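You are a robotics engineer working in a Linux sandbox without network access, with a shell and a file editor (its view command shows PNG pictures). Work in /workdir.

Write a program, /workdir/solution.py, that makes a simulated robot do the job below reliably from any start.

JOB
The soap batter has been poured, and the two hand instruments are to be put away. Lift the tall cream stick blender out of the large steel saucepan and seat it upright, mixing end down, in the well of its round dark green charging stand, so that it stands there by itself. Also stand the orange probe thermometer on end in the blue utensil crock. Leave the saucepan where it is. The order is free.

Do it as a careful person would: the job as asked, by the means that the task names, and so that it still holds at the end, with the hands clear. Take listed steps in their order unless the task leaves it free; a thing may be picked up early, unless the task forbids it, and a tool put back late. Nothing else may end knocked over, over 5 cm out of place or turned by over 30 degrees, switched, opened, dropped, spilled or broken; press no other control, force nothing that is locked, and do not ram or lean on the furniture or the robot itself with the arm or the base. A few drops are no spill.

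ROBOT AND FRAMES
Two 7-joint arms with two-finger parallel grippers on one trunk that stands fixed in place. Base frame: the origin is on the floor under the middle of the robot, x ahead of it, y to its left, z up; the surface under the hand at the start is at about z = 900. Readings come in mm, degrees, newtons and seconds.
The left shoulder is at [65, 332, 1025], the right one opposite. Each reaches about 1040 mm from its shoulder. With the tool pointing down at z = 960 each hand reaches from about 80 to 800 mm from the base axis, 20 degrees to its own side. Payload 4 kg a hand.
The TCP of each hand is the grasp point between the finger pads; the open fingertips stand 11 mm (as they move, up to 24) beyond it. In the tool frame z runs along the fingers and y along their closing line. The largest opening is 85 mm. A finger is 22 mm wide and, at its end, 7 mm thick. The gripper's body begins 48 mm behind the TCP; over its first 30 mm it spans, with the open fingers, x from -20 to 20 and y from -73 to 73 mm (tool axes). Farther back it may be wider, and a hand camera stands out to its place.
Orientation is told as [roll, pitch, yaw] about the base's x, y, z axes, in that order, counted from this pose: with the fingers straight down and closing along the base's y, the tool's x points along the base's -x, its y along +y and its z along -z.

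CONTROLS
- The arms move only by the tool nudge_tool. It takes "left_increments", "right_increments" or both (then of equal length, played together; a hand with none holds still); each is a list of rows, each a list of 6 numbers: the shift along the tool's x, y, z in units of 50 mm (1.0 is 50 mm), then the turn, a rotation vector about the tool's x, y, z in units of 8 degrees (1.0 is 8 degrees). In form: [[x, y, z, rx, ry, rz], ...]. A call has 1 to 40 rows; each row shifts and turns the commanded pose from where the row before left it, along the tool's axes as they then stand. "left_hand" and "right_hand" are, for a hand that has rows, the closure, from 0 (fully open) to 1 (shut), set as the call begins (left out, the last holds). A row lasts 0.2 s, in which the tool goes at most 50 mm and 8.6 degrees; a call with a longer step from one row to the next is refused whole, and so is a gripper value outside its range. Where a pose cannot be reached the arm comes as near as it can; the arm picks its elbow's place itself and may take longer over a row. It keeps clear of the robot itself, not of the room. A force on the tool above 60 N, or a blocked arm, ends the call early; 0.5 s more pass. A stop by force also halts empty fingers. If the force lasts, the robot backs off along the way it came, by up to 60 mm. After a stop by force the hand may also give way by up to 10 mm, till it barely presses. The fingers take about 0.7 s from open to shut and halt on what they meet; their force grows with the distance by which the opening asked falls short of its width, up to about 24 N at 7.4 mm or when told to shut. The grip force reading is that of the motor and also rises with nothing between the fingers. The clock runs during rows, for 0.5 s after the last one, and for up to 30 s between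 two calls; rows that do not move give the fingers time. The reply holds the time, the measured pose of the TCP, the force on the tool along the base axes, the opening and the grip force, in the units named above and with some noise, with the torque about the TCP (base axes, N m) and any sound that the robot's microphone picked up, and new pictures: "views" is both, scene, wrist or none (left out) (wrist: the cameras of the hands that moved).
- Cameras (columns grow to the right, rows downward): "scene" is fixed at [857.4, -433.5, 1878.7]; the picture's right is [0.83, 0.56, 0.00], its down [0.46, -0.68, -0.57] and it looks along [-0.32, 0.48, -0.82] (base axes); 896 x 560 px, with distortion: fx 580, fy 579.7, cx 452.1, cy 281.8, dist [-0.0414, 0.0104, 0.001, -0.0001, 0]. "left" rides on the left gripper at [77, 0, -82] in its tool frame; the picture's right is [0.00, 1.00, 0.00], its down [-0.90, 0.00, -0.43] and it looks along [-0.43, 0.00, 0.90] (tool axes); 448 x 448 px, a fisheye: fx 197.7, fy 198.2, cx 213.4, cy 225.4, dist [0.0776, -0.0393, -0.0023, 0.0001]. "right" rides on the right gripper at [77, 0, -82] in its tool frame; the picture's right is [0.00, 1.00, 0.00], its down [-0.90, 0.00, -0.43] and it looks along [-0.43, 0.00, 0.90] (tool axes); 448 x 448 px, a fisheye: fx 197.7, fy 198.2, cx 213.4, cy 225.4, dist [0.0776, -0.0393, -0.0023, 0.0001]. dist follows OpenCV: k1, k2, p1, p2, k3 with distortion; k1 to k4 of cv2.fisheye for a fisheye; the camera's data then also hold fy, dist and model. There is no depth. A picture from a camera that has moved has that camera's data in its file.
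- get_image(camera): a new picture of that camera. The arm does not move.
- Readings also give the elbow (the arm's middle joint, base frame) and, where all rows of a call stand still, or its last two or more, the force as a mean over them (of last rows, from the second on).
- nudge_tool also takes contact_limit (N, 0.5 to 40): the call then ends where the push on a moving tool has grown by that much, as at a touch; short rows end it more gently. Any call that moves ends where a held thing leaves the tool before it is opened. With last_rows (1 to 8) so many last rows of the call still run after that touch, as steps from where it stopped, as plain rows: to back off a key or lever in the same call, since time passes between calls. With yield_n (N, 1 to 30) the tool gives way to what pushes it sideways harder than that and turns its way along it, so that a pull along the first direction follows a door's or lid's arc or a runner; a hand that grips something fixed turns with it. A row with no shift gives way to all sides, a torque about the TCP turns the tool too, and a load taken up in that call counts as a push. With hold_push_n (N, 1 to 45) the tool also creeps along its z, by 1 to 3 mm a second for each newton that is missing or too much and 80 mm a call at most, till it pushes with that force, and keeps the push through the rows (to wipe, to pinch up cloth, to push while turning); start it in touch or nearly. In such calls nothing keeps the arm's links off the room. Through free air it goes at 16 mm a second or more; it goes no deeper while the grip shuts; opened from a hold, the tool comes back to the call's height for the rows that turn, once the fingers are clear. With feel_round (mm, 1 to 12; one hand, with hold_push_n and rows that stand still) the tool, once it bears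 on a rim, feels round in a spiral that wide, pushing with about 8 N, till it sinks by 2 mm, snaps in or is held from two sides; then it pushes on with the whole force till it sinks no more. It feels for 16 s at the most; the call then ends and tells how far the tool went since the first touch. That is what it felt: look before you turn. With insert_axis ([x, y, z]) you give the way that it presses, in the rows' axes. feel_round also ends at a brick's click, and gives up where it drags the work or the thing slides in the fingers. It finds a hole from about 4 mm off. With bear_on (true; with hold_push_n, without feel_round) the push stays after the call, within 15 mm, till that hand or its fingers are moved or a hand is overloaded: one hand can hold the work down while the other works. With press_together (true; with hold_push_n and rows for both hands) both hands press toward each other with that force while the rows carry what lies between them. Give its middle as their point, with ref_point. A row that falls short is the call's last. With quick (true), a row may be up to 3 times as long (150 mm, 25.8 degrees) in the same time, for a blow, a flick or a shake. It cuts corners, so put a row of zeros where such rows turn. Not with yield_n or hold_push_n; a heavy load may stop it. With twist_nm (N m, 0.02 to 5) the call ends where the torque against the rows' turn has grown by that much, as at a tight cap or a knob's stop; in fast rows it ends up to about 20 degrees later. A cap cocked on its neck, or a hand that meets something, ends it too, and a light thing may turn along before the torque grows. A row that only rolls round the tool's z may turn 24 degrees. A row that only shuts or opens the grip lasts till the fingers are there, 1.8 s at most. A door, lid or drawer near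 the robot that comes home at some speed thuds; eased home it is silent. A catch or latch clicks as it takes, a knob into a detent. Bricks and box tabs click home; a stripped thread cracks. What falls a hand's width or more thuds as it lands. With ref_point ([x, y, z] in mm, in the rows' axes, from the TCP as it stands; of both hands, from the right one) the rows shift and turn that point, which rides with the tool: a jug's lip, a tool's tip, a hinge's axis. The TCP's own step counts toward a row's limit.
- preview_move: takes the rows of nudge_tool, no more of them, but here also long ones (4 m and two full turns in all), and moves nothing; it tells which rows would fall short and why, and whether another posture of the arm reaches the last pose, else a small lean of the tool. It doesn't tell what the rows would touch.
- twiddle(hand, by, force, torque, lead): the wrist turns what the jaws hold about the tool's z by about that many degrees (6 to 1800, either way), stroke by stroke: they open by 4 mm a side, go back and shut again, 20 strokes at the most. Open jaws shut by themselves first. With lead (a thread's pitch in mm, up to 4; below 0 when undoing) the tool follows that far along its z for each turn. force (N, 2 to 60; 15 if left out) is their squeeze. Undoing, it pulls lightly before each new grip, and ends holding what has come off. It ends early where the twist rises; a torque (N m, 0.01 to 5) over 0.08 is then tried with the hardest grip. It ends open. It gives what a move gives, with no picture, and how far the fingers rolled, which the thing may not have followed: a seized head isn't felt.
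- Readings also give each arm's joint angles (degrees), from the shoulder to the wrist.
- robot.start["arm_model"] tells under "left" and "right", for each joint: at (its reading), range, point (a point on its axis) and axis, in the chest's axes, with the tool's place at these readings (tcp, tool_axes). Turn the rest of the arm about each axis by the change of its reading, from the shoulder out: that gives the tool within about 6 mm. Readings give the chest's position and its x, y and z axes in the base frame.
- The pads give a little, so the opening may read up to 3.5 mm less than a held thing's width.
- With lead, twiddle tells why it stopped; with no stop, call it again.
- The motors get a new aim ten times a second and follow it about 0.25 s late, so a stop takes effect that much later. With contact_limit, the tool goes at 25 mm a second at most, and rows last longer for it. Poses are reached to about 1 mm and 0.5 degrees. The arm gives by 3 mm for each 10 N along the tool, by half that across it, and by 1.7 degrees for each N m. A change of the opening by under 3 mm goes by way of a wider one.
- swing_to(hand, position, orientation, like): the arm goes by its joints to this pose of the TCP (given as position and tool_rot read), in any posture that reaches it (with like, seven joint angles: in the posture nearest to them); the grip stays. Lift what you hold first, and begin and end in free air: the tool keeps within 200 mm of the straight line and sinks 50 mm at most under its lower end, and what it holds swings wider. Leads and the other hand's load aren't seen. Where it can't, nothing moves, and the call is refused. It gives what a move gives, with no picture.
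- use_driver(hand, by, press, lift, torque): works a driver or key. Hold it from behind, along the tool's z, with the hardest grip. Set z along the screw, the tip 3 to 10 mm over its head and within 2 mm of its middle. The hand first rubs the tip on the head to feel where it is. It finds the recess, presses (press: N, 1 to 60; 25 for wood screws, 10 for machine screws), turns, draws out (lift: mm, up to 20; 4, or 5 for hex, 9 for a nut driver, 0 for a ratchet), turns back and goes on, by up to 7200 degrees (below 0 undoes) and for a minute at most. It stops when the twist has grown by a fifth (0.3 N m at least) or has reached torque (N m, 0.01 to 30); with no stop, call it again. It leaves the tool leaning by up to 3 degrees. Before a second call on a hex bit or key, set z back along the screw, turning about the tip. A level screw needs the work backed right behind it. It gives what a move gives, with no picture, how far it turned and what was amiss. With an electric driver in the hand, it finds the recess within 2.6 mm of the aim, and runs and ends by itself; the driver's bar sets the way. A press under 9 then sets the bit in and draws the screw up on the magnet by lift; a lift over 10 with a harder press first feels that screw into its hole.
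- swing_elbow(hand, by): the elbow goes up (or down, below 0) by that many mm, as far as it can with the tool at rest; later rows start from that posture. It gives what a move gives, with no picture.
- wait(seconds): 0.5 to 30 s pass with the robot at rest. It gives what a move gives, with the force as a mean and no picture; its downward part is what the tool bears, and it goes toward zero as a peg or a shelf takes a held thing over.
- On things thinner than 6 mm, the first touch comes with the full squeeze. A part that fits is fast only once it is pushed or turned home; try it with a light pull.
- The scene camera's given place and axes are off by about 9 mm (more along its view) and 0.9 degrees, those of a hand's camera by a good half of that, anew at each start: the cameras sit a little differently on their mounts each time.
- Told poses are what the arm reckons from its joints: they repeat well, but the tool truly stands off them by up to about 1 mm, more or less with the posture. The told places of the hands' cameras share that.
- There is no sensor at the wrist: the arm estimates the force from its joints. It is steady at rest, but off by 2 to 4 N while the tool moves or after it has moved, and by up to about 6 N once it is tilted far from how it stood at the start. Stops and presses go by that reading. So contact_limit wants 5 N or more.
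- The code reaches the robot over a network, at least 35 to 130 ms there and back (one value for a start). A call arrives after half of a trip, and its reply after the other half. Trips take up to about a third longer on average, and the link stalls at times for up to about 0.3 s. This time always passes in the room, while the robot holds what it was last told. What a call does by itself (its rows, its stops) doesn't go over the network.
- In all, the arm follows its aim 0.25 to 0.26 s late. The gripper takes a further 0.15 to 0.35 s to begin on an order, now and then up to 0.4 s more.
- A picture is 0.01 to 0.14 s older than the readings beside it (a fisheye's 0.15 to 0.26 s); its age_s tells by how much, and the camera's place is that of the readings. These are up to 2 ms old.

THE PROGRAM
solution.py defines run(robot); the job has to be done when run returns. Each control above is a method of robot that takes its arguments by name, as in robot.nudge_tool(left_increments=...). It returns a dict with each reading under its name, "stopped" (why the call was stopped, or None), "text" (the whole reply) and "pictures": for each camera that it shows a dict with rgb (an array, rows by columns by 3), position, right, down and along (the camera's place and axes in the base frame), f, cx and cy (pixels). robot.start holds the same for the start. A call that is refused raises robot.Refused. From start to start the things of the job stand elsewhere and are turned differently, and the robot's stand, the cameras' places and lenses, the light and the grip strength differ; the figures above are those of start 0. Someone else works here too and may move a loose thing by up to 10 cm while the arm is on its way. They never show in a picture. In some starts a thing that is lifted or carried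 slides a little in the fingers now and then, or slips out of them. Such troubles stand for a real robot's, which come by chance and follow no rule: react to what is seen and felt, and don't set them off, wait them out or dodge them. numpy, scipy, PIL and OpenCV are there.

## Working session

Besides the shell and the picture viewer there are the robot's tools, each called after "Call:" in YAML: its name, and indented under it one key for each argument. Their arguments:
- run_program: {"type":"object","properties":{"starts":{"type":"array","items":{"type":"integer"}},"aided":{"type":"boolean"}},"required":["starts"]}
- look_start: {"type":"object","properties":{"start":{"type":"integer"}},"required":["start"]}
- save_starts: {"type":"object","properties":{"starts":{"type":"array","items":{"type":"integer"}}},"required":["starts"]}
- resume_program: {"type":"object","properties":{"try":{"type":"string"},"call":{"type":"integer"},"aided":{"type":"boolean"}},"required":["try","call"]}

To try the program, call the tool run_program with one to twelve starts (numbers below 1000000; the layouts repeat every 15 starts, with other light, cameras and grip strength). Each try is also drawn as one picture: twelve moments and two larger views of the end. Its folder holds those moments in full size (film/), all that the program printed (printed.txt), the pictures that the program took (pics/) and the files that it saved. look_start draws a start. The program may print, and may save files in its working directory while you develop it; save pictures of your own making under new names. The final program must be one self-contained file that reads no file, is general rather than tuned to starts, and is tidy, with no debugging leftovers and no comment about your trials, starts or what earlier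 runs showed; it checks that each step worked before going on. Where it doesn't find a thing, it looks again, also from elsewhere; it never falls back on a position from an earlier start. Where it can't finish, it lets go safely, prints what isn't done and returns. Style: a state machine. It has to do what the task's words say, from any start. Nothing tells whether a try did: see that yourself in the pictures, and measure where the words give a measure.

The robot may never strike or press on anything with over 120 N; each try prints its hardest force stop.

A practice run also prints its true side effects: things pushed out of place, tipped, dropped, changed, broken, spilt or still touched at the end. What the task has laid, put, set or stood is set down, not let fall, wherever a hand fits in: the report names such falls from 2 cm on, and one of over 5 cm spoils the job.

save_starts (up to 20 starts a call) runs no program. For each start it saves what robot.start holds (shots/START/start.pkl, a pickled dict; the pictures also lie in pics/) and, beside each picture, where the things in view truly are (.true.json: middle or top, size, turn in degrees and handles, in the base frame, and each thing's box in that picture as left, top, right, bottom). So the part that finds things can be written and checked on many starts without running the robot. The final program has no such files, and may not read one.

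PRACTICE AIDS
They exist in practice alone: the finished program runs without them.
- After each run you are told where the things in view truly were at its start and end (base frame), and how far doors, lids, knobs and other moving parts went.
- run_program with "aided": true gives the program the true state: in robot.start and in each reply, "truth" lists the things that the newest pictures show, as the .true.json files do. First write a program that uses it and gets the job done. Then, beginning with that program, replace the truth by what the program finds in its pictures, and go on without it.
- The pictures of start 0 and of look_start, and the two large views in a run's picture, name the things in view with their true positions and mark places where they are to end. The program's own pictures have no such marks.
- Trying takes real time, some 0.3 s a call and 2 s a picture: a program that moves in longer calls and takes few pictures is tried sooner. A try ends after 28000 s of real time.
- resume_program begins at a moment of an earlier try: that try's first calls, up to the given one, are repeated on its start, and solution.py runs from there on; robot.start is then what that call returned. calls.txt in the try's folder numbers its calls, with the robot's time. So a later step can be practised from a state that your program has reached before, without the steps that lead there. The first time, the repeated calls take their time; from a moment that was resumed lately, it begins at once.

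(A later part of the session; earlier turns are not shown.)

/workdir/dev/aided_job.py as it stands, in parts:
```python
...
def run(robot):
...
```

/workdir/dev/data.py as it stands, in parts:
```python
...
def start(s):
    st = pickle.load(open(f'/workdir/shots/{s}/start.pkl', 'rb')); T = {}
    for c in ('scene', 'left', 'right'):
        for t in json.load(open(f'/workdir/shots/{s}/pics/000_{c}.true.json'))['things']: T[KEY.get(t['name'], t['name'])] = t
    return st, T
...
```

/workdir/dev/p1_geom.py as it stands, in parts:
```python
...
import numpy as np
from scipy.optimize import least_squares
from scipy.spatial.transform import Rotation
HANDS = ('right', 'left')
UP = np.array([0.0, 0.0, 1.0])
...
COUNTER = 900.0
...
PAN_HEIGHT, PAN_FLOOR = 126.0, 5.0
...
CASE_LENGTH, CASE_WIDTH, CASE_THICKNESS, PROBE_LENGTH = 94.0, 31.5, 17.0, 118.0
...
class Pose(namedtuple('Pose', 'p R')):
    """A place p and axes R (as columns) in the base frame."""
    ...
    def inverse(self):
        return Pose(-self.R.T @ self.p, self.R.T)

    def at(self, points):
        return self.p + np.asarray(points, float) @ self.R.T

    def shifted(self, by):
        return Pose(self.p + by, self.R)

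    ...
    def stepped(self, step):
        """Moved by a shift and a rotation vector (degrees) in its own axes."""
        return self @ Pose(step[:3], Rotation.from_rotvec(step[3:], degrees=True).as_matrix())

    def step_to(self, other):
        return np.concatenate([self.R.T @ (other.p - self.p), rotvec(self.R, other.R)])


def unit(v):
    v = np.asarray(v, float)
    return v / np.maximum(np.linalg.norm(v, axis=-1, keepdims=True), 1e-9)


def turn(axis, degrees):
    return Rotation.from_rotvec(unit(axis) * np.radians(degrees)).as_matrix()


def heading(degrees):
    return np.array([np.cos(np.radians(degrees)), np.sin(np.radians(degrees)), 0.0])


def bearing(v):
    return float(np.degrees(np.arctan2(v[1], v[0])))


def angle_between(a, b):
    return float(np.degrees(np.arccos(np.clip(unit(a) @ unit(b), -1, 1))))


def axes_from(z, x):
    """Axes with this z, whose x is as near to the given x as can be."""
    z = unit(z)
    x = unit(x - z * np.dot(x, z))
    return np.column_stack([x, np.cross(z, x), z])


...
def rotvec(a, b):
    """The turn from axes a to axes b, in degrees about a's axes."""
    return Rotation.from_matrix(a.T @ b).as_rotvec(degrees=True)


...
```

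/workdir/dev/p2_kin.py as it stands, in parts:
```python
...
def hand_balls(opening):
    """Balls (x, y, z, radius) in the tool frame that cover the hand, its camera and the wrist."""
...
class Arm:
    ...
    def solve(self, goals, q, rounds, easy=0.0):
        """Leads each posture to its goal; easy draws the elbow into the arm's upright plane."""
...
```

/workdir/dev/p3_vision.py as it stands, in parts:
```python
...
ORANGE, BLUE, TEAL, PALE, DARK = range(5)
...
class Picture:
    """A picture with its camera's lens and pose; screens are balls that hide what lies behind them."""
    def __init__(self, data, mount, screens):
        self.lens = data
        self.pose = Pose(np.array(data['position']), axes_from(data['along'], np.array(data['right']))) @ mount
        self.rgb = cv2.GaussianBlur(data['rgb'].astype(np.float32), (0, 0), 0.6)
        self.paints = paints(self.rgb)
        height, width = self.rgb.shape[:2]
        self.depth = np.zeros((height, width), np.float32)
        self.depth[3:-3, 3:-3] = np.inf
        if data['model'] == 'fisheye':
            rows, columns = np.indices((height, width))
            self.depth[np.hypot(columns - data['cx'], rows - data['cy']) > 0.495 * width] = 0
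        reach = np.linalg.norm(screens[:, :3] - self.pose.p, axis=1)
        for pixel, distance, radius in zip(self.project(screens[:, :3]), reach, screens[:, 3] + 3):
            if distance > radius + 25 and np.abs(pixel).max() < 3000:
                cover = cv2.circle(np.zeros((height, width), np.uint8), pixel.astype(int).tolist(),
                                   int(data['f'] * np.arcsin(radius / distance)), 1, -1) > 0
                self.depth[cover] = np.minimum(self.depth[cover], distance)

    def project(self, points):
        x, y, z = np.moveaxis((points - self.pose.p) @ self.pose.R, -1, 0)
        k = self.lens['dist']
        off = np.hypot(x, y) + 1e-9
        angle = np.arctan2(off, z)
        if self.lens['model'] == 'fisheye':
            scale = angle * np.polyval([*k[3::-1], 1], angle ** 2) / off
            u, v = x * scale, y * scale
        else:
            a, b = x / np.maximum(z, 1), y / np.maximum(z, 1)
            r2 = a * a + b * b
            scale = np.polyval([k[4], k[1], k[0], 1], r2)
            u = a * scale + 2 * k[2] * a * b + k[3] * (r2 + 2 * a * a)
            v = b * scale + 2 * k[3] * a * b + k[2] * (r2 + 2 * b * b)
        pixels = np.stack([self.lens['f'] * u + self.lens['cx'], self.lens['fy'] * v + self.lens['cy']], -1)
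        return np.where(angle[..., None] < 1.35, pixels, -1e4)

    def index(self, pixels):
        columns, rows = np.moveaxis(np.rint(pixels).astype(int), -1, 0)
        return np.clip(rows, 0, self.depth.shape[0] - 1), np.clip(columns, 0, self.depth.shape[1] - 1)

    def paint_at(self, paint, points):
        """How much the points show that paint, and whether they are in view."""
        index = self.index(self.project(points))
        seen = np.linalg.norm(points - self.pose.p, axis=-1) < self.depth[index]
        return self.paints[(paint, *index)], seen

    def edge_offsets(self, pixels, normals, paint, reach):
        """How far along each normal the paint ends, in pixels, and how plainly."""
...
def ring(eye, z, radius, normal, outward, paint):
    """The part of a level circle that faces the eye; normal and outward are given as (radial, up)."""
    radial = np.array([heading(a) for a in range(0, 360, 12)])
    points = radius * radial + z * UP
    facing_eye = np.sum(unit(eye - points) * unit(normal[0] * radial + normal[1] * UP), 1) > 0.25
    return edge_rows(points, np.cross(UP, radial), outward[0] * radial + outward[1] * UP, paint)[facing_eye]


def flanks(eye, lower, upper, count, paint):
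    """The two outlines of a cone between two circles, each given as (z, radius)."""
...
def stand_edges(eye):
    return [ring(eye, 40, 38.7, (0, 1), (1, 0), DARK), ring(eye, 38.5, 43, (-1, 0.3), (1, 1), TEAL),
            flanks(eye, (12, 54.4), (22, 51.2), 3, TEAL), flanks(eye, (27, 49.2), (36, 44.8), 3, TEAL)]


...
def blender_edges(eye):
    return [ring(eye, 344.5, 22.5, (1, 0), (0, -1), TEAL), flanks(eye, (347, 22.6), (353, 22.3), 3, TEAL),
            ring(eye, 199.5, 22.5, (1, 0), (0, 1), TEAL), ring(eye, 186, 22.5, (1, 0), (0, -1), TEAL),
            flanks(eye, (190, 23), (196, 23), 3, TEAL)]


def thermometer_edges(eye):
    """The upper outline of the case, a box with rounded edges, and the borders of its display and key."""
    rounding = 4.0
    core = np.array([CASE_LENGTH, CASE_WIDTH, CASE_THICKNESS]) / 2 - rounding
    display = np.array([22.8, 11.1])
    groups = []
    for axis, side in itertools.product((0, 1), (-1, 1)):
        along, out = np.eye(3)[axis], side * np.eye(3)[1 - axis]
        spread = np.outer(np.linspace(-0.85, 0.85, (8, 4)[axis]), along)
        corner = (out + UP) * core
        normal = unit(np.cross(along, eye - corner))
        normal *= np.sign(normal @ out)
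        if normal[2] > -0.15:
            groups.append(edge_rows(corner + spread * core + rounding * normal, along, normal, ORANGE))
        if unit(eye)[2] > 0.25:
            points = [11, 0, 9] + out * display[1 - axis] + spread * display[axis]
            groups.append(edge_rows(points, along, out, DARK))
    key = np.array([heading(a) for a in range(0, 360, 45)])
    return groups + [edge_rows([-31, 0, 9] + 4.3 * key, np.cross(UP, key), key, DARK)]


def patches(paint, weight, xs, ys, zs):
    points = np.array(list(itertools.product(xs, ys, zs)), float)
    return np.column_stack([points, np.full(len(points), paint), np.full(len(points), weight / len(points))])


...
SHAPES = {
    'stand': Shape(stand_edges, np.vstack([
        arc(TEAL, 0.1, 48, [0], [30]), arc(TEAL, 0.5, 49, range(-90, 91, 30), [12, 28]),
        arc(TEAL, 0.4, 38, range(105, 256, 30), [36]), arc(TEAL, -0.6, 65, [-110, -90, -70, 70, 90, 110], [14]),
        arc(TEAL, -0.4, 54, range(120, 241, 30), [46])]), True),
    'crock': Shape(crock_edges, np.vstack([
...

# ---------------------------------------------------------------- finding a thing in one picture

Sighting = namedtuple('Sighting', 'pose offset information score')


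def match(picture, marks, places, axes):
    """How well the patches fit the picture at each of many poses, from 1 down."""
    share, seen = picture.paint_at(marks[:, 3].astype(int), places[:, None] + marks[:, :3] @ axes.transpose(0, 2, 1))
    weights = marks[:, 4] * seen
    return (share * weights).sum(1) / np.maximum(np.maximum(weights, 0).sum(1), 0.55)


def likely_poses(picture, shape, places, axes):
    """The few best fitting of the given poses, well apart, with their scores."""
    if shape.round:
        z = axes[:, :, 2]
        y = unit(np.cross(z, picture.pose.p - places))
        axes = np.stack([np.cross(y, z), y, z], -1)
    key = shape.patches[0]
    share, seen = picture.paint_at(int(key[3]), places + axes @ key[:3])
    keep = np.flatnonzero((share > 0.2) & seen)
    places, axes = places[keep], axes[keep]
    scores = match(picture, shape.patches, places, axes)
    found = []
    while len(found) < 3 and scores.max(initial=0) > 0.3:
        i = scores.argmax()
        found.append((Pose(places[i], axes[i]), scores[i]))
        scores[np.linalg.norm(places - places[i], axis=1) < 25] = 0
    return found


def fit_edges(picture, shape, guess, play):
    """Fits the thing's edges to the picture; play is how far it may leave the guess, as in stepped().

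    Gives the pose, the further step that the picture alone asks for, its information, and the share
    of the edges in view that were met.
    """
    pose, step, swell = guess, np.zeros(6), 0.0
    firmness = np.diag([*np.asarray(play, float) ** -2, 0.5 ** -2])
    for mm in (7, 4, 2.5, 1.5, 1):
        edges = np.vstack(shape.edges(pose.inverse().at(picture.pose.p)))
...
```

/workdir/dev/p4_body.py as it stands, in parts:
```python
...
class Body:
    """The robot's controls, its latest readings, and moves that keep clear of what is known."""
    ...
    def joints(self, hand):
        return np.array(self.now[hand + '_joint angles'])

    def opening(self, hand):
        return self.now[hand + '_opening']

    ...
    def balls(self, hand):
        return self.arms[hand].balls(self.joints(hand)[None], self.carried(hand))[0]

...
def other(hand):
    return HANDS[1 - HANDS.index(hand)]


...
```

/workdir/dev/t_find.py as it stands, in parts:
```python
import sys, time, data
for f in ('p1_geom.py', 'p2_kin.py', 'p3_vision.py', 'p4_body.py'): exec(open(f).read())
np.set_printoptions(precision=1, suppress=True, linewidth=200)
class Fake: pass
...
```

```bash
cd /workdir/dev; python3 - <<'E'
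s=open('p1_geom.py').read()
s=s.replace('''        return np.concatenate([self.R.T @ (other.p - self.p), rotvec(self.R, other.R)])
''','''        return np.concatenate([self.R.T @ (other.p - self.p), rotvec(self.R, other.R)])

    def transfer(self):
        """The matrix that turns a small step of the parent frame into this frame's own step."""
        lever = np.radians(np.cross(np.eye(3), self.p).T)
        return np.block([[self.R.T, self.R.T @ lever], [np.zeros((3, 3)), self.R.T]])

    def spread(self, errors):
        """The covariance of this frame's step if the parent frame's step has these errors."""
        scaled = self.transfer() * errors
        return scaled @ scaled.T


ORIGIN = Pose(np.zeros(3), np.eye(3))
''')
open('p1_geom.py','w').write(s)

s=open('p3_vision.py').read()
s=s.replace("ring(eye, 38.5, 43, (-1, 0.3), (1, 1), TEAL)","ring(eye, 38.5, 43, (-1, -0.4), (1, 1), TEAL)")
s=s.replace("flanks(eye, (12, 54.4), (22, 51.2), 3, TEAL), flanks(eye, (27, 49.2), (36, 44.8), 3, TEAL)","flanks(eye, (12, 54.2), (22, 51), 3, TEAL), flanks(eye, (27, 49), (36, 44.5), 3, TEAL)")
s=s.replace("ring(eye, 40, 38.7,","ring(eye, 39.8, 38.7,")
s=s.replace("ring(eye, 344.5, 22.5,","ring(eye, 344.5, 22.2,").replace("ring(eye, 199.5, 22.5,","ring(eye, 199.5, 22,").replace("ring(eye, 186, 22.5,","ring(eye, 185.5, 22.2,")
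s=s.replace("rounding = 4.0","rounding = 5.5").replace("points = [11, 0, 9]","points = [11.7, 0, 9]").replace("[-31, 0, 9]","[-30.2, 0, 9]")
s=s.replace("self.lens['fy'] * v + self.lens['cy']], -1)","self.lens['fy'] * v + self.lens['cy']], -1) - 0.5")
a=s.index('# ---------------------------------------------------------------- finding a thing')
s=s[:a]+'''# ---------------------------------------------------------------- finding a thing in one picture

# A fitted pose, the further step that the picture alone asks for, that step's covariance, the share of edges met.
Fit = namedtuple('Fit', 'pose rest spread met')


def match(picture, marks, places, axes):
    """How well the patches fit the picture at each of many poses, from about 1 down."""
    share, seen = picture.paint_at(marks[:, 3].astype(int), places[:, None] + marks[:, :3] @ axes.transpose(0, 2, 1))
    weights = marks[:, 4] * seen
    return (share * weights).sum(1) / np.maximum(np.maximum(weights, 0).sum(1), 0.55) * shape_scale(marks)


def shape_scale(marks):
    return np.maximum(marks[:, 4], 0).sum()


def likely_poses(picture, shape, places, axes):
    """The few best fitting of the given poses, well apart, with their scores."""
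    turned = axes
    if shape.round:
        z = axes[:, :, 2]
        y = unit(np.cross(z, picture.pose.p - places))
        turned = np.stack([np.cross(y, z), y, z], -1)
    key = shape.patches[0]
    share, seen = picture.paint_at(int(key[3]), places + turned @ key[:3])
    keep = (share > 0.2) & seen
    places, axes = places[keep], axes[keep]
    scores = match(picture, shape.patches, places, turned[keep])
    found = []
    while len(found) < 3 and scores.max(initial=0) > 0.35:
        i = scores.argmax()
        found.append((Pose(places[i], axes[i]), scores[i]))
        scores[np.linalg.norm(places - places[i], axis=1) < 20] = 0
    return found


def fit_edges(picture, shape, guess, play):
    """Fits the thing's edges to the picture; play is the covariance of its step away from the guess.

    A seventh unknown, the swell, is how many pixels blur adds to the painted areas.
    """
    pose, step, swell = guess, np.zeros(6), 0.0
    firmness = np.linalg.inv(block_diag(play, 0.3 ** 2))
    for mm in (7, 4, 2.5, 1.5, 1):
        edges = np.vstack(shape.edges(pose.inverse().at(picture.pose.p)))
        edges = edges[picture.paint_at(0, pose.at(edges[:, :3]))[1]]
        if len(edges) < 12:
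            return None
        points = pose.at(edges[:, :3])
        pixels = picture.project(points)
        drift = np.stack([picture.project(points + axis) - pixels for axis in pose.R.T], -1)
        normals = unit(np.einsum('nij,nj->ni', drift, edges[:, 3:6])[:, ::-1] * [1, -1])
        pull = np.einsum('ni,nij->nj', normals, drift)
        sign = np.sign(np.sum(pull * edges[:, 6:9], 1))[:, None]
        normals, pull = normals * sign, pull * sign
        J = np.column_stack([pull, np.radians(np.cross(edges[:, :3], pull)), np.ones(len(edges))])
        scale = np.median(np.linalg.norm(pull, axis=1))
        reach = float(np.clip(mm * scale, 2, 30))
        offsets, plain = picture.edge_offsets(pixels, normals, edges[:, 9].astype(int), reach)
        change, past = np.append(np.zeros(6), swell), np.append(step, 0)
        for width in (reach, reach * 0.7, reach * 0.5):
            weights = plain / (1 + ((offsets - J @ change) / width) ** 2) ** 2 / np.hypot(0.6, 0.3 * scale) ** 2
            information = J.T @ (J * weights[:, None])
            change = np.linalg.solve(information + firmness, J.T @ (weights * offsets) - firmness @ past)
        pose, step, swell = pose.stepped(change[:6]), step + change[:6], change[6]
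    misses = offsets - J @ change
    spread = np.linalg.inv(information + np.diag([1e-4] * 6 + [firmness[6, 6]]))
    rest = spread @ (J.T @ (weights * misses) - firmness[6] * swell)
    floor = ORIGIN.shifted(-edges[:, :3].mean(0)).spread([0.8] * 3 + [0.6] * 3)
    DEBUG.update(edges=edges, misses=misses, plain=plain, pull=pull, pixels=pixels, normals=normals, offsets=offsets, swell=swell)
    return Fit(pose, rest[:6], spread[:6, :6] + floor, np.mean((plain > 0.3) & (np.abs(misses) < reach / 2)))


DEBUG = {}


# ---------------------------------------------------------------- what is known

CAMERAS = ('scene', 'left', 'right')
RESTING_HEIGHT = {'stand': 0.0, 'crock': 0.0, 'blender': PAN_FLOOR, 'thermometer': CASE_THICKNESS / 2}
SLIDE = (4, 0.2, 4, 0.1, 4, 0.1)
Sighting = namedtuple('Sighting', 'camera told relative fit quality')


def resting_poses(thing, low, high, height):
    """Places and axes that cover a rectangle of the counter."""
    places = np.mgrid[low[0]:high[0]:5.0, low[1]:high[1]:5.0, height:height + 1].reshape(3, -1).T
    axes = np.array([turn(UP, yaw) for yaw in range(0, 1 if SHAPES[thing].round else 360, 12)])
    return np.repeat(places, len(axes), 0), np.tile(axes, (len(places), 1, 1))


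def slid_poses(tool, held):
    """Places and axes that a held thing may have after sliding and pivoting between the pads."""
    shifts = np.mgrid[-42:43:3.0, 0:1, -24:25:3.0].reshape(3, -1).T @ tool.R.T
    turned = [tool.stepped(np.array([0, 0, 0, 0, pitch, 0])) @ held for pitch in np.arange(-24, 25, 2.0)]
    return np.vstack([pose.p + shifts for pose in turned]), np.repeat([pose.R for pose in turned], len(shifts), 0)


class World:
    """The things' poses and the cameras' mount errors, kept in one Kalman filter.

    A held thing's pose is kept in its hand's frame. Errors are steps in each pose's own axes.
    """

    def __init__(self, body):
        self.body = body
        self.slots = {name: slice(6 * i, 6 * i + 6) for i, name in enumerate(CAMERAS + tuple(SHAPES))}
        self.covariance = np.zeros((6 * len(self.slots),) * 2)
        self.poses, self.holders, self.pictures = {}, {}, {}
        for camera in CAMERAS:
            self.place(camera, ORIGIN, [5, 5, 13] + [0.65] * 3 if camera == 'scene' else [3, 3, 7] + [0.35] * 3)

    def pose(self, thing):
        hand = self.holders.get(thing)
        return self.body.pose(hand) @ self.poses[thing] if hand else self.poses[thing]

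    def place(self, name, pose, errors):
        slot = self.slots[name]
        self.poses[name] = pose
        self.covariance[slot] = self.covariance[:, slot] = 0
        self.loosen(name, ORIGIN.spread(errors))

    def loosen(self, name, spread):
        self.covariance[self.slots[name], self.slots[name]] += spread

    def hand_over(self, thing, hand, errors):
        """Notes that the hand has taken the thing or, with None, that it was let go."""
        pose = self.pose(thing)
        self.poses[thing] = self.body.pose(hand).inverse() @ pose if hand else pose
        self.holders[thing] = hand
        self.loosen(thing, ORIGIN.spread(errors))

    def sightings(self, camera, thing):
        """The good fits of the thing in the camera's newest picture, near where it was if that is known."""
        picture, shape, hand = self.pictures[camera], SHAPES[thing], self.holders.get(thing)
        play = ORIGIN.spread([10, 10, 6, 1, 1, 1 if shape.round else 10])
        if hand:
            poses = slid_poses(self.body.pose(hand), self.poses[thing])
            play = self.poses[thing].spread([5, 5, 5, 2, 4, 2])
        elif thing in self.poses:
            last = self.poses[thing].p
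            poses = resting_poses(thing, last - 140, last + 140, last[2])
        else:
            poses = resting_poses(thing, (250, -750), (1050, 750), COUNTER + RESTING_HEIGHT[thing])
        for guess, score in likely_poses(picture, shape, *poses):
            if shape.round and thing in self.poses:
                guess = Pose(guess.p, axes_from(guess.R[:, 2], self.pose(thing).R[:, 0]))
            fit = fit_edges(picture, shape, guess, play)
            if fit and fit.met > 0.4 and score * fit.met > 0.3:
                yield Sighting(camera, picture.told, picture.pose.inverse() @ fit.pose, fit, score * fit.met)

    def compare(self, thing, sighting):
        """What the sighting differs by from the belief, how that hangs on the errors, and its covariance."""
        expected = (sighting.told @ self.poses[sighting.camera]).inverse() @ self.pose(thing)
        H = np.zeros((6, len(self.covariance)))
        H[:, self.slots[thing]] = np.eye(6)
        H[:, self.slots[sighting.camera]] = -sighting.relative.transfer()
        return expected.step_to(sighting.relative) + sighting.fit.rest, H, H @ self.covariance @ H.T + sighting.fit.spread

    def agrees(self, thing, sighting):
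        if thing not in self.poses:
            return False
        miss, _, spread = self.compare(thing, sighting)
        DEBUG['chi'] = miss @ np.linalg.solve(spread, miss)
        return miss @ np.linalg.solve(spread, miss) < 25

    def fuse(self, thing, sighting):
        miss, H, spread = self.compare(thing, sighting)
        gain = np.linalg.solve(spread, H @ self.covariance).T
        self.covariance -= gain @ spread @ gain.T
        for name, pose in self.poses.items():
            self.poses[name] = pose.stepped((gain @ miss)[self.slots[name]])

    def restart(self, thing, sighting):
        """Takes the thing to be where this sighting puts it, whatever was believed."""
        pose, hand = sighting.fit.pose, self.holders.get(thing)
        if hand:
            self.place(thing, self.body.pose(hand).inverse() @ pose, [1, 1, 1, 1, 1, 1])
            self.loosen(thing, self.poses[thing].spread([20, 3, 20, 1, 20, 1]))
        else:
            level = Pose(np.append(pose.p[:2], COUNTER + RESTING_HEIGHT[thing]), axes_from(UP, pose.R[:, 0]))
            self.place(thing, level, [50, 50, 4 if thing == 'blender' else 0.7, 0.3, 0.3, 0.1 if SHAPES[thing].round else 20])

    def see(self, pictures, things):
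        """Takes in new pictures; gives the cameras that show each of the things."""
        screens = np.vstack([self.body.arms[hand].balls(self.body.joints(hand)[None], hand_balls(self.body.opening(hand)))[0]
                             for hand in HANDS])
        self.pictures = {camera: Picture(data, self.poses[camera], screens) for camera, data in pictures.items()}
        shown = {}
        for thing in things:
            if self.holders.get(thing):
                self.loosen(thing, self.poses[thing].spread(SLIDE))
            found = [sighting for camera in pictures for sighting in self.sightings(camera, thing)]
            found.sort(key=lambda sighting: -sighting.quality - 0.25 * self.agrees(thing, sighting))
            if found and not self.agrees(thing, found[0]) and found[0].quality > 0.4:
                DEBUG.setdefault('log', []).append('RESTART %s %s q%.2f chi%.0f' % (thing, found[0].camera, found[0].quality, DEBUG.get('chi', 0)))
                self.restart(thing, found[0])
            shown[thing] = set()
            for sighting in found:
                if sighting.camera not in shown[thing] and self.agrees(thing, sighting):
                    DEBUG.setdefault('log', []).append('%s:%s %.2f/%.0f' % (thing[:2], sighting.camera[0], sighting.quality, DEBUG['chi']))
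                    self.fuse(thing, sighting)
                    shown[thing].add(sighting.camera)
        return shown
'''
s=s.replace('''        self.pose = Pose(np.array(data['position']), axes_from(data['along'], np.array(data['right']))) @ mount
''','''        self.told = Pose(np.array(data['position']), axes_from(data['along'], np.array(data['right'])))
        self.pose = self.told @ mount
''')
open('p3_vision.py','w').write(s)
s=open('p1_geom.py').read()
s=s.replace("from scipy.optimize import least_squares","from scipy.linalg import block_diag")
open('p1_geom.py','w').write(s)
E
sed -i 's/a \* 58/a * 59/' t_find.py
cat > t_world.py <<'E'
import sys, glob, itertools
args = sys.argv[1:]
__name__ = 'x'; exec(open('t_find.py').read())
def err(w, T):
    o = []
    for n in SHAPES:
        if n not in w.poses: o.append(n[:2] + ' --'); continue
        p = w.pose(n); c = p.at(dict(stand=[0, 0, 20], crock=[0, 0, 80], blender=[0, 0, 180.5], thermometer=[59, 0, 0])[n])
        s = '%s %s' % (n[:2], np.round(c - T[n]['centre']).astype(int))
        if n == 'thermometer': s += ' y%.0f t%.0f' % ((bearing(-p.R[:, 0]) - T[n]['yaw'] + 180) % 360 - 180, angle_between(p.R[:, 2], UP) - T[n]['tilt'])
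        if n == 'blender': s += ' t%.1f' % (angle_between(p.R[:, 2], UP) - T[n]['tilt'])
        o.append(s)
    return ' '.join(o)
for a in args:
    if a.isdigit():
        st, T = data.start(int(a)); r = Fake(); r.start = st; body = Body(r); w = World(body); DEBUG['log'] = []
        w.see(st['pictures'], SHAPES); print(a, err(w, T), '|', ' '.join(l for l in DEBUG['log'] if 'RESTART' not in l)); continue
    st, _ = data.start(int(a.split('start')[1])); r = Fake(); r.start = st; body = Body(r); w = World(body); things = list(SHAPES); print(a)
    for tag, es in itertools.groupby(data.run('../runs/' + a), lambda e: (e['tag'], e['now']['time'])):
        es = list(es); tag = tag[0]; t0 = time.time(); DEBUG['log'] = []
        if tag == 'th_lift': w.hand_over('thermometer', 'right' if es[0]['now']['right_opening'] < 40 else 'left', [1, 5, 1, 1, 1, 4])
        if tag == 'bl_grip': w.hand_over('blender', 'left', [3, 3, 0.5, 0.4, 0.4, 0])
        if tag == 'th_free': w.hand_over('thermometer', None, [0] * 6); things.remove('thermometer')
        if tag == 'bl_done': w.hand_over('blender', None, [3, 3, 2, 1, 1, 0])
        body.now = es[0]['now']
        w.see({e['name']: e['pic'] for e in es}, things)
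        print(' %-8s' % tag, err(w, es[-1]['T']), '|', ' '.join(l for l in DEBUG['log'] if tag != 'start' or 'RESTART' not in l), '%.1fs' % (time.time() - t0))
E
python3 t_world.py $(seq 0 34)
```

```text
0 st [3 1 0] cr [3 1 0] bl [1 5 1] t0.0 th [5 0 0] y0 t0 | st:s 0.95/1 st:r 0.86/3 cr:r 0.75/1 cr:s 0.67/5 cr:l 0.59/1 bl:s 0.78/0 th:s 0.98/1 th:r 0.77/6 th:l 0.30/5
1 st [5 1 0] cr [3 0 0] bl [5 1 1] t0.0 th [3 0 0] y-0 t0 | st:r 0.85/1 st:s 0.73/5 st:l 0.57/2 cr:l 0.81/1 cr:r 0.73/1 cr:s 0.64/2 bl:s 0.81/2 th:s 0.89/1
2 st [ 5 -2  0] cr [ 5 -1  0] bl [ 5 -2  2] t0.1 th [ 3 -2  0] y-0 t0 | st:s 0.89/2 st:r 0.72/4 cr:r 0.82/2 cr:s 0.80/2 cr:l 0.66/1 bl:s 0.83/2 th:s 0.79/1 th:r 0.47/1
3 st [-5  1  0] cr [-4  1  0] bl [-6  4  1] t0.1 th [-6  2  0] y1 t0 | st:s 0.78/0 st:r 0.73/4 cr:r 0.83/1 cr:s 0.64/5 cr:l 0.58/1 bl:s 0.87/1 th:s 0.86/1 th:r 0.74/3
4 st [-1 -1  0] cr [-1 -2  0] bl [0 0 0] t0.1 th [ 0  1 -1] y-1 t0 | st:s 0.92/0 st:r 0.74/4 cr:l 0.83/0 cr:s 0.72/3 cr:r 0.53/3 bl:s 0.87/0 th:s 0.94/1 th:l 0.56/3 th:r 0.46/3
5 st [4 1 0] cr [4 2 0] bl [ 4 -2  3] t0.0 th [4 1 0] y-1 t0 | st:r 0.84/4 st:s 0.74/0 cr:r 0.79/2 cr:s 0.77/2 cr:l 0.61/1 bl:s 0.79/1 th:s 0.86/1 th:l 0.36/6
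6 st [ 3 -1  0] cr [ 2 -1  0] bl [ 0 -1 -2] t0.1 th [3 0 0] y1 t0 | st:r 0.84/1 st:s 0.81/2 st:l 0.47/11 cr:l 0.77/0 cr:s 0.39/1 bl:s 0.81/3 th:s 0.85/1 th:r 0.65/3
7 st [ 2 -2  0] cr [ 2 -1  0] bl [ 1  1 -3] t0.0 th [ 2 -1 -1] y-0 t0 | st:s 0.75/1 st:r 0.71/8 cr:r 0.84/1 cr:s 0.76/1 cr:l 0.56/2 bl:s 0.81/3 th:s 0.86/2 th:r 0.53/4 th:l 0.39/6
8 st [3 0 0] cr [3 1 0] bl [ 2  0 -1] t0.1 th [ 4 -2  0] y-0 t0 | st:s 0.64/4 st:r 0.47/6 cr:l 0.83/2 cr:r 0.72/2 cr:s 0.41/3 bl:s 0.80/1 th:s 0.91/1 th:r 0.70/5 th:l 0.35/10
9 st [-2 -3  0] cr [-2  2  0] bl [ 0 -1  0] t0.0 th [-2 -5  0] y0 t0 | st:s 0.80/0 st:r 0.69/2 cr:r 0.81/1 cr:l 0.70/2 cr:s 0.61/4 bl:s 0.77/0 th:s 0.56/0
10 st [-2  3  0] cr [-5  2  0] bl [-9  5 -3] t0.1 th [-1  4 -1] y1 t0 | st:r 0.77/2 st:s 0.69/3 cr:l 0.77/0 cr:s 0.75/2 cr:r 0.54/2 bl:s 0.75/2 th:s 0.81/1 th:r 0.65/5 th:l 0.44/3
11 st [1 0 0] cr [3 0 0] bl -- th [2 3 0] y-1 t0 | st:r 0.89/2 st:s 0.35/5 cr:r 0.82/2 cr:l 0.82/1 cr:s 0.58/2 th:r 0.71/1 th:l 0.47/3
12 st [3 4 0] cr [4 1 0] bl [5 2 0] t0.0 th [5 3 0] y-0 t0 | st:s 0.88/2 st:r 0.68/1 st:l 0.53/6 cr:s 0.74/0 cr:l 0.45/2 cr:r 0.34/1 bl:s 0.79/1 th:s 0.66/0 th:r 0.49/8
13 st [-5  0  0] cr [-4  0  0] bl [-3  1  0] t0.0 th [-5  2 -1] y-0 t0 | st:s 0.95/1 st:r 0.85/6 st:l 0.68/1 cr:l 0.88/0 cr:s 0.60/3 cr:r 0.52/1 bl:s 0.79/1 th:s 0.82/2
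14 st [ 4 -1  0] cr [ 2 -2  0] bl [1 0 1] t0.1 th [ 5 -2  0] y1 t0 | st:r 0.86/2 st:s 0.71/4 cr:s 0.82/3 cr:l 0.81/2 cr:r 0.76/5 bl:s 0.81/1 th:s 0.83/2 th:r 0.41/5
15 st [-2  3  0] cr [-4  2  0] bl [-3  5  3] t0.0 th [-2  2 -1] y0 t0 | st:s 0.89/2 st:r 0.84/2 cr:s 0.85/0 cr:l 0.67/3 cr:r 0.63/2 bl:s 0.83/3 th:s 0.90/1 th:r 0.54/3 th:l 0.34/2
16 st [-3 -5  0] cr [-1 -7  0] bl [-3 -8  1] t0.1 th [ 0 -4 -1] y-0 t0 | st:r 0.90/2 st:s 0.89/4 st:l 0.66/8 cr:l 0.90/1 cr:s 0.78/2 cr:r 0.67/2 bl:s 0.87/2 th:s 0.88/2
17 st [  5 -10   0] cr [ 2 -8  0] bl [  2 -12  -1] t0.0 th [  8 -13   0] y-0 t0 | st:r 0.74/3 st:s 0.70/3 st:l 0.40/9 cr:l 0.61/1 cr:r 0.39/3 cr:s 0.32/1 bl:s 0.63/1 th:s 0.92/1 th:r 0.64/5
18 st [ 0 -6  0] cr [-2 -6  0] bl [-4 -7  0] t0.1 th [ 1 -6 -1] y1 t0 | st:s 0.74/3 st:r 0.72/3 cr:l 0.83/0 cr:s 0.72/3 cr:r 0.53/0 bl:s 0.75/1 th:s 0.85/1 th:r 0.75/2
19 st [-1  0  0] cr [-1 -1  0] bl [-2 -2  2] t0.0 th [-1  1 -1] y-0 t0 | st:s 0.97/1 st:r 0.72/9 cr:l 0.87/0 cr:r 0.78/3 cr:s 0.69/3 bl:s 0.87/3 th:s 0.89/1 th:l 0.50/4 th:r 0.40/2
20 st [ 1 -2  0] cr [ 3 -2  0] bl [ 4 -2  1] t0.0 th [ 0 -2 -1] y-1 t0 | st:s 1.00/3 st:r 0.74/4 cr:s 0.77/2 cr:r 0.64/1 cr:l 0.61/6 bl:s 0.79/1 th:s 0.93/1
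21 st [2 3 0] cr [-2  7  0] bl [8 3 4] t0.1 th [ 0  4 -1] y-1 t0 | st:r 0.66/2 st:s 0.65/4 cr:r 0.94/0 cr:l 0.83/2 cr:s 0.64/6 bl:s 0.69/3 th:s 0.94/0 th:r 0.77/6
22 st [-1  1  0] cr [-1  0  0] bl [-2  3  0] t0.0 th [0 2 0] y1 t0 | st:r 0.79/3 st:s 0.72/1 st:l 0.71/2 cr:s 0.83/1 cr:l 0.47/2 cr:r 0.46/1 bl:s 0.70/0 th:s 0.81/2
23 st [-1 -1  0] cr [-1 -1  0] bl [ 0  1 -1] t0.1 th [-1  2  0] y-1 t0 | st:r 0.61/4 st:s 0.53/6 st:l 0.46/3 cr:l 0.85/2 cr:r 0.74/2 cr:s 0.51/1 bl:s 0.64/5 th:r 0.61/2
24 st [ 1 -6  0] cr [ 3 -3  0] bl [ 1 -9  1] t0.0 th [ 2 -6  0] y-0 t0 | st:s 0.88/1 st:r 0.77/1 cr:r 0.76/0 cr:s 0.71/1 cr:l 0.67/1 bl:s 0.83/1 th:s 0.80/1
25 st [-8  2  0] cr [-7  2  0] bl [-12  -1  -1] t0.1 th [-5  0 -1] y0 t0 | st:s 0.90/1 st:r 0.81/6 cr:l 0.81/1 cr:s 0.69/7 cr:r 0.46/1 bl:s 0.90/2 th:s 0.79/1 th:r 0.64/4
26 st [ 2 -6  0] cr [ 3 -6  0] bl [ 3 -4  1] t0.0 th [ 3 -6  0] y-1 t0 | st:r 0.83/4 st:s 0.82/2 st:l 0.68/4 cr:r 0.85/0 cr:s 0.80/3 bl:s 0.83/0 th:s 0.95/1 th:r 0.77/5
27 st [-2 -1  0] cr [-3 -2  0] bl [-5 -3  1] t0.0 th [-1 -3  0] y0 t0 | st:s 0.82/0 st:r 0.71/3 st:l 0.69/3 cr:s 0.53/3 cr:l 0.46/1 cr:r 0.44/1 bl:s 0.80/2 th:s 0.94/1 th:r 0.77/2
28 st [1 1 0] cr [-1  2  0] bl [2 2 2] t0.1 th [0 0 0] y-1 t0 | st:r 0.89/1 st:s 0.74/5 cr:r 0.75/1 cr:s 0.71/2 cr:l 0.62/7 bl:s 0.77/1 th:s 0.87/3 th:l 0.31/6
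29 st [-3 -1  0] cr [-6 -1  0] bl [-6 -3 -2] t0.1 th [-2 -2 -1] y1 t0 | st:r 0.82/4 st:s 0.58/7 cr:r 0.77/1 cr:s 0.76/5 cr:l 0.68/4 bl:s 0.75/2 th:s 0.76/1 th:r 0.46/9
30 st [-3 -1  0] cr [-1 -2  0] bl [ 0 -2  1] t0.0 th [-3  0  0] y0 t0 | st:s 0.98/2 st:r 0.85/3 cr:r 0.79/2 cr:s 0.77/0 cr:l 0.63/4 bl:s 0.85/1 th:s 0.65/1 th:r 0.46/3
31 st [ 3 -2  0] cr [ 3 -3  0] bl [ 3 -4  0] t0.0 th [ 2 -1 -1] y-0 t0 | st:s 0.87/2 st:r 0.80/6 st:l 0.60/5 cr:l 0.89/0 cr:r 0.67/3 cr:s 0.54/1 bl:s 0.58/1 th:s 0.91/1
32 st [0 0 0] cr [1 1 0] bl [ 3  0 -1] t0.0 th [-1  1  0] y-1 t0 | st:s 0.83/1 st:r 0.69/3 st:l 0.47/8 cr:l 0.79/0 cr:r 0.72/1 cr:s 0.45/4 bl:s 0.77/0 th:s 0.78/1 th:r 0.56/2
33 st [-2 -2  0] cr [-4 -2  0] bl [-8 -2  2] t0.1 th [-1 -5  0] y1 t0 | st:s 0.85/1 st:r 0.67/2 cr:r 0.47/0 cr:s 0.42/3 cr:l 0.39/4 bl:s 0.81/1 th:s 0.85/0 th:r 0.61/3
34 st [ 2 -2  0] cr [ 1 -3  0] bl [ 0 -4  1] t0.0 th [ 2 -2  0] y0 t0 | st:s 0.89/1 st:r 0.78/5 cr:s 0.71/1 cr:r 0.60/3 cr:l 0.53/2 bl:s 0.83/1 th:s 0.80/0 th:r 0.56/2
```

```bash
cd /workdir/dev; python3 t_world.py 006_start3 006_start4 006_start6 005_start12 | cut -c1-230
```

```text
006_start3
 start    st [-5  1  0] cr [-4  1  0] bl [-6  4  1] t0.1 th [-6  2  0] y1 t0 | st:s 0.78/0 st:r 0.73/4 cr:r 0.83/1 cr:s 0.64/5 cr:l 0.58/1 bl:s 0.87/1 th:s 0.86/1 th:r 0.74/3 2.8s
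 park     st [-6  1  0] cr [-5  1  0] bl [-7  4  1] t0.1 th [-6  2  0] y1 t0 | cr:l 0.42/1 0.2s
 th_hover st [-2  3  0] cr [-2  3  0] bl [-4  6  1] t0.1 th [-2  3  0] y1 t0 | st:r 0.84/4 st:s 0.82/0 cr:s 0.56/3 bl:s 0.84/0 th:s 0.85/2 th:r 0.79/1 0.7s
 th_at    st [-2  3  0] cr [-1  3  0] bl [-3  5  1] t0.1 th [-2  3 -1] y1 t0 | th:r 1.04/3 0.2s
 th_lift  st [-2  3  0] cr [-1  3  0] bl [-4  5  1] t0.1 th [-1  4 -3] y1 t2 | st:r 0.76/2 th:r 0.91/1 0.2s
 th_over  st [-1  2  0] cr [0 1 0] bl [-1  5  0] t0.2 th [ 1  0 -5] y3 t0 | st:s 0.79/0 cr:s 0.63/1 cr:l 0.43/0 bl:s 0.85/0 bl:l 0.33/7 th:r 1.06/0 0.7s
 th_in    st [-1  2  0] cr [0 1 0] bl [-1  5  0] t0.2 th [ 1  0 -5] y2 t1 | th:r 0.98/0 0.2s
 th_set   st [-1  2  0] cr [0 1 0] bl [-1  5  0] t0.2 th [ 1 -1 -5] y1 t1 | th:r 0.98/0 0.2s
 th_free  st [-1  2  0] cr [0 1 0] bl [-1  5  0] t0.2 th [ 1 -1 -5] y1 t1 |  0.1s
 th_done  st [0 0 0] cr [ 1 -1  0] bl [0 1 0] t0.2 th [ 1  0 -3] y0 t1 | st:s 0.78/0 st:r 0.68/4 cr:s 0.54/0 bl:s 0.85/0 bl:r 0.81/9 0.6s
 watch    st [-1 -1  0] cr [ 0 -2  0] bl [0 0 0] t0.2 th [ 0 -1 -2] y-0 t0 | st:r 0.93/3 cr:r 0.86/6 bl:r 0.61/3 0.2s
 bl_far   st [-1 -1  0] cr [ 0 -2  0] bl [ 0  0 -1] t0.2 th [ 0 -1 -2] y0 t0 | bl:l 0.41/2 0.1s
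 bl_hover st [-1 -1  0] cr [ 0 -2  0] bl [ 0  0 -1] t0.3 th [ 0 -1 -2] y0 t0 | bl:l 0.49/0 0.1s
 bl_at    st [-1 -1  0] cr [ 0 -2  0] bl [ 0  0 -1] t0.2 th [ 0 -1 -2] y0 t0 | bl:l 0.49/1 0.1s
 bl_grip  st [-1 -1  0] cr [ 0 -2  0] bl [-18   0   5] t8.5 th [ 0 -1 -2] y0 t0 | bl:l 0.53/13 0.2s
 bl_lift  st [-1 -1  0] cr [ 0 -2  0] bl [ 1  0 -1] t0.5 th [ 0 -1 -2] y0 t0 | st:s 0.87/1 cr:s 0.67/2 bl:s 0.87/3 0.5s
 bl_over  st [-1 -1  0] cr [ 0 -2  0] bl [ 0  0 -1] t0.3 th [ 0 -1 -2] y0 t0 | st:r 0.45/3 st:s 0.39/4 cr:r 0.91/6 bl:r 0.78/0 bl:s 0.75/1 0.8s
 bl_set   st [ 0 -1  0] cr [ 0 -2  1] bl [ 0  0 -2] t0.2 th [ 0 -1 -2] y0 t0 | st:r 0.65/3 cr:r 0.84/5 bl:r 0.84/0 0.4s
 bl_done  st [ 0 -1 -1] cr [ 0 -2  1] bl [1 0 0] t0.2 th [ 1 -1 -2] y-0 t0 | st:s 0.69/0 st:r 0.53/3 st:l 0.36/2 cr:r 0.84/5 bl:r 0.86/0 bl:s 0.72/1 bl:l 0.50/1 0.7s
006_start4
 start    st [-1 -1  0] cr [-1 -2  0] bl [0 0 0] t0.1 th [ 0  1 -1] y-1 t0 | st:s 0.92/0 st:r 0.74/4 cr:l 0.83/0 cr:s 0.72/3 cr:r 0.53/3 bl:s 0.87/0 th:s 0.94/1 th:l 0.56/3 th:r 0.46/3 2.8s
 park     st [-1 -3  0] cr [-2 -3  0] bl [ 0 -2  0] t0.2 th [ 0  0 -1] y-1 t0 | cr:l 0.80/4 bl:l 0.50/2 0.2s
 th_hover st [-1 -1  0] cr [-1 -3  0] bl [ 0 -1  0] t0.2 th [ 0  0 -1] y-0 t0 | st:s 0.94/1 cr:s 0.80/1 bl:s 0.86/1 th:r 0.85/2 0.6s
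 th_at    st [-1 -1  0] cr [-1 -2  0] bl [ 0 -1  0] t0.2 th [ 0  0 -1] y-0 t0 | th:r 0.88/3 0.2s
 th_lift  st [-1 -1  0] cr [-1 -2  0] bl [ 0 -1  0] t0.2 th [ 1  0 -1] y-0 t1 | th:r 0.87/1 0.1s
 th_over  st [ 0 -1  0] cr [-1 -2  0] bl [-1  0  1] t0.2 th [-1 -1  2] y-1 t-1 | st:s 0.94/0 cr:l 0.80/4 cr:s 0.69/3 bl:r 0.72/2 bl:l 0.53/1 th:r 0.67/0 0.5s
 th_in    st [ 0 -1  0] cr [-1 -2  0] bl [-1  0  1] t0.2 th [-1 -1  3] y-1 t-1 | th:r 0.47/1 0.1s
 th_set   st [ 0 -1  0] cr [-1 -2  0] bl [-1  0  1] t0.2 th [-2 -1  4] y-0 t-0 | th:r 0.53/1 0.1s
 th_free  st [ 0 -1  0] cr [-1 -2  0] bl [-1  0  1] t0.2 th [-2  0  4] y5 t-0 |  0.1s
 th_done  st [ 0 -1  0] cr [-1 -2  0] bl [0 0 1] t0.2 th [-2  0  4] y5 t-0 | st:s 0.96/1 cr:s 0.80/1 bl:s 0.90/0 bl:r 0.76/2 0.3s
 watch    st [ 0 -2  0] cr [-1 -2  0] bl [-1  0  1] t0.2 th [-2 -1  3] y4 t-0 | st:r 0.88/7 cr:r 0.88/6 bl:r 0.36/4 0.1s
 bl_far   st [ 0 -2  0] cr [ 0 -2  0] bl [0 0 1] t0.3 th [-2 -1  4] y4 t-0 | bl:l 0.56/1 0.1s
 bl_hover st [ 0 -2  0] cr [ 0 -2  0] bl [ 0 -1  1] t0.3 th [-2 -1  4] y4 t-0 | bl:l 0.55/1 0.1s
 bl_at    st [ 0 -2  0] cr [ 0 -2  0] bl [ 0 -1  1] t0.3 th [-2 -1  4] y4 t-0 | bl:l 0.35/1 0.1s
 bl_grip  st [ 0 -2  0] cr [ 0 -2  0] bl [ 0 -1  0] t0.2 th [-2 -1  4] y4 t-0 |  0.1s
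 bl_lift  st [ 0 -2  0] cr [ 0 -2  0] bl [ 1 -1  2] t0.5 th [-2 -1  4] y4 t-0 | st:s 0.93/0 cr:s 0.69/7 bl:s 0.87/0 0.3s
 bl_over  st [ 0 -2  0] cr [ 0 -2  1] bl [ 0 -1  1] t-0.3 th [-2 -1  4] y4 t-0 | st:r 0.44/1 st:s 0.43/1 cr:r 0.65/6 bl:s 0.84/1 bl:r 0.78/2 0.6s
 bl_set   st [ 0 -2  0] cr [ 0 -2  1] bl [0 0 1] t1.5 th [-2 -1  4] y3 t-0 | st:r 0.48/1 cr:r 0.49/3 bl:r 0.73/0 bl:l 0.61/18 0.3s
 bl_done  st [ 0 -2  0] cr [ 0 -2  1] bl [ 0 -1  1] t0.4 th [-1 -1  4] y3 t-0 | st:s 0.79/1 st:r 0.50/1 cr:r 0.50/5 bl:s 0.84/2 bl:r 0.68/1 bl:l 0.62/0 0.5s
006_start6
 start    st [ 3 -1  0] cr [ 2 -1  0] bl [ 0 -1 -2] t0.1 th [3 0 0] y1 t0 | st:r 0.84/1 st:s 0.81/2 st:l 0.47/11 cr:l 0.77/0 cr:s 0.39/1 bl:s 0.81/3 th:s 0.85/1 th:r 0.65/3 2.4s
 park     st [ 3 -1  0] cr [2 0 0] bl [ 3  0 -1] t0.0 th [3 1 0] y0 t0 | cr:l 0.43/0 bl:l 0.54/3 0.1s
 th_hover st [0 0 0] cr [-2  3  0] bl [1 1 1] t0.0 th [ 0  2 -1] y0 t0 | st:s 0.82/1 st:r 0.72/6 cr:s 0.57/12 bl:s 0.74/0 th:r 0.91/0 th:s 0.86/0 0.5s
 th_at    st [0 1 0] cr [-2  3  0] bl [1 1 1] t0.0 th [ 0  1 -1] y0 t0 | th:r 0.57/1 0.2s
 th_lift  st [0 1 0] cr [-2  3  0] bl [1 1 1] t0.1 th [ 1 -5  0] y1 t1 | st:r 0.81/4 th:r 0.41/4 0.2s
 th_over  st [0 0 0] cr [-1  2  0] bl [2 0 0] t0.1 th [-1 -2  6] y19 t-0 | st:s 0.89/1 cr:l 0.49/0 cr:s 0.45/2 bl:s 0.79/0 bl:r 0.69/1 bl:l 0.47/5 th:r 0.48/2 0.6s
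 th_in    st [0 0 0] cr [-1  2  0] bl [2 0 0] t0.1 th [-5 -4 14] y5 t-9 | th:r 0.47/13 0.1s
 th_set   st [0 0 0] cr [-1  2  0] bl [2 0 0] t0.1 th [-6 -5  9] y-1 t-12 | th:r 0.48/3 0.1s
 th_free  st [0 0 0] cr [-2  2  0] bl [2 0 0] t0.1 th [-6 -5  9] y-6 t-12 |  0.1s
 th_done  st [0 0 0] cr [-2  2  0] bl [2 0 0] t0.1 th [-6 -5  9] y-6 t-12 | st:s 0.88/1 cr:s 0.47/3 bl:s 0.77/0 bl:r 0.75/2 0.5s
 watch    st [ 0 -1  0] cr [-1  1  0] bl [2 1 0] t0.1 th [-5 -5  9] y-7 t-12 | st:r 0.95/1 cr:r 0.73/9 bl:r 0.52/3 0.2s
 bl_far   st [ 0 -1  0] cr [-1  1  0] bl [2 1 0] t0.1 th [-5 -5  9] y-7 t-12 | bl:l 0.45/1 0.1s
 bl_hover st [ 0 -1  0] cr [-1  1  0] bl [1 1 0] t0.2 th [-5 -5  9] y-7 t-12 | bl:l 0.53/1 0.1s
 bl_at    st [ 0 -1  0] cr [-1  1  0] bl [1 1 0] t0.2 th [-5 -5  9] y-7 t-12 | bl:l 0.49/1 0.1s
 bl_grip  st [ 0 -1  0] cr [-1  1  0] bl [-5  0 12] t2.3 th [-6 -5  9] y-7 t-12 | bl:l 0.62/12 0.1s
 bl_lift  st [ 0 -1  0] cr [-1  1  0] bl [ -6  -2 168] t2.5 th [-6 -5  9] y-7 t-12 | st:s 0.85/1 cr:s 0.42/1 0.4s
 bl_over  st [ 0 -1  0] cr [-1  1  0] bl [ -86 -465   74] t2.2 th [-5 -5  9] y-7 t-12 | st:r 0.89/1 st:s 0.86/2 cr:r 0.73/5 cr:s 0.41/1 0.6s
 bl_set   st [ 0 -1  0] cr [0 0 0] bl [ -87 -464   13] t2.7 th [-5 -5  9] y-7 t-12 | st:r 0.89/0 cr:r 0.70/1 0.3s
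 bl_done  st [ 0 -1  0] cr [0 0 0] bl [ -87 -464   13] t2.7 th [-5 -5  9] y-7 t-12 | st:r 0.89/0 st:s 0.83/1 st:l 0.65/2 cr:r 0.67/2 cr:s 0.44/1 0.6s
005_start12
 start    st [3 4 0] cr [4 1 0] bl [5 2 0] t0.0 th [5 3 0] y-0 t0 | st:s 0.88/2 st:r 0.68/1 st:l 0.53/6 cr:s 0.74/0 cr:l 0.45/2 cr:r 0.34/1 bl:s 0.79/1 th:s 0.66/0 th:r 0.49/8 2.4s
 park     st [3 4 0] cr [4 1 0] bl [5 2 0] t0.0 th [5 3 0] y-0 t0 |  0.1s
 th_hover st [0 0 0] cr [ 1 -2 -1] bl [ 2 -4  0] t0.1 th [2 0 0] y-0 t0 | st:s 0.88/2 st:l 0.78/6 cr:s 0.72/2 cr:l 0.64/3 bl:s 0.79/1 th:l 0.96/2 th:s 0.81/1 0.6s
 th_at    st [0 0 0] cr [ 1 -3 -1] bl [ 1 -4  0] t0.1 th [0 1 0] y0 t0 | st:l 0.81/2 RESTART thermometer left q0.53 chi6786 th:l 0.53/1 0.2s
 th_hover st [ 0 -1  0] cr [ 0 -3 -1] bl [ 1 -5  0] t0.1 th [0 0 0] y-0 t0 | st:s 0.84/1 st:l 0.83/1 cr:l 0.40/0 bl:s 0.79/1 th:s 0.74/1 th:l 0.66/2 0.5s
 th_at    st [-1  0  0] cr [ 0 -3 -1] bl [ 1 -4  0] t0.1 th [0 0 0] y0 t0 | th:l 0.82/1 0.2s
 th_lift  st [ 0 -1  0] cr [ 0 -3 -1] bl [ 1 -5  0] t0.1 th [ 0 -1 -1] y-0 t1 | st:l 0.76/3 th:l 0.73/0 0.2s
 th_over  st [ 0 -1  0] cr [ 0 -3 -1] bl [ 1 -5  0] t0.1 th [ 0 -1  0] y1 t0 | st:s 0.89/1 cr:s 0.77/1 bl:s 0.74/1 th:l 0.97/0 0.7s
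 th_in    st [ 0 -1  0] cr [ 1 -4 -1] bl [ 1 -5  0] t0.1 th [-1 -7  2] y2 t3 | st:l 0.59/5 th:l 0.35/1 0.2s
 th_set   st [ 0 -1  0] cr [ 1 -4  0] bl [ 1 -6  0] t0.1 th [-2 -7  1] y2 t3 | st:l 0.53/3 0.2s
 th_free  st [ 1 -2  0] cr [ 1 -4  0] bl [ 1 -6  0] t0.1 th [11 15 14] y3 t-14 | st:l 0.51/2 0.1s
 th_done  st [ 1 -2  0] cr [ 1 -4  0] bl [ 1 -6  0] t0.2 th [11 15 14] y3 t-14 | st:s 0.89/1 cr:s 0.74/0 bl:s 0.76/1 0.5s
 watch    st [0 0 1] cr [ 0 -2  0] bl [ 0 -3  1] t0.1 th [10 15 14] y3 t-14 | st:r 0.85/2 cr:r 0.79/4 bl:r 0.50/5 0.2s
 bl_far   st [0 0 1] cr [ 0 -2  0] bl [ 1 -2  1] t0.1 th [10 16 14] y3 t-14 | bl:l 0.40/2 0.2s
 bl_hover st [0 0 1] cr [ 0 -2  0] bl [ 0 -2  2] t0.1 th [11 15 14] y3 t-14 | bl:l 0.37/1 0.1s
 bl_at    st [0 0 1] cr [ 0 -2  0] bl [ 0 -2  2] t0.1 th [11 15 14] y3 t-14 | bl:l 0.37/0 0.1s
 bl_grip  st [0 0 1] cr [ 0 -3  0] bl [-4  0  7] t0.3 th [11 15 14] y3 t-14 | bl:l 0.37/4 0.1s
 bl_lift  st [0 0 1] cr [ 0 -3  0] bl [-1 -1  1] t0.4 th [11 16 14] y3 t-14 | st:s 0.88/2 cr:s 0.77/0 bl:s 0.85/3 0.5s
 bl_over  st [0 0 1] cr [ 0 -2  0] bl [-1  0  2] t0.3 th [10 16 14] y3 t-14 | st:s 0.31/1 cr:s 0.83/0 cr:r 0.82/3 bl:s 0.81/0 bl:r 0.73/1 0.8s
 bl_set   st [0 0 1] cr [ 0 -2  0] bl [-1  0  1] t-0.4 th [11 16 14] y3 t-14 | st:r 0.40/2 cr:r 0.82/4 bl:r 0.55/0 0.4s
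 bl_done  st [0 0 1] cr [ 0 -2  0] bl [-1 -1  2] t0.4 th [11 16 14] y3 t-14 | st:r 0.42/1 st:s 0.37/4 cr:r 0.79/2 cr:s 0.77/0 bl:s 0.76/1 bl:r 0.63/0 bl:l 0.44/0 0.7s
```

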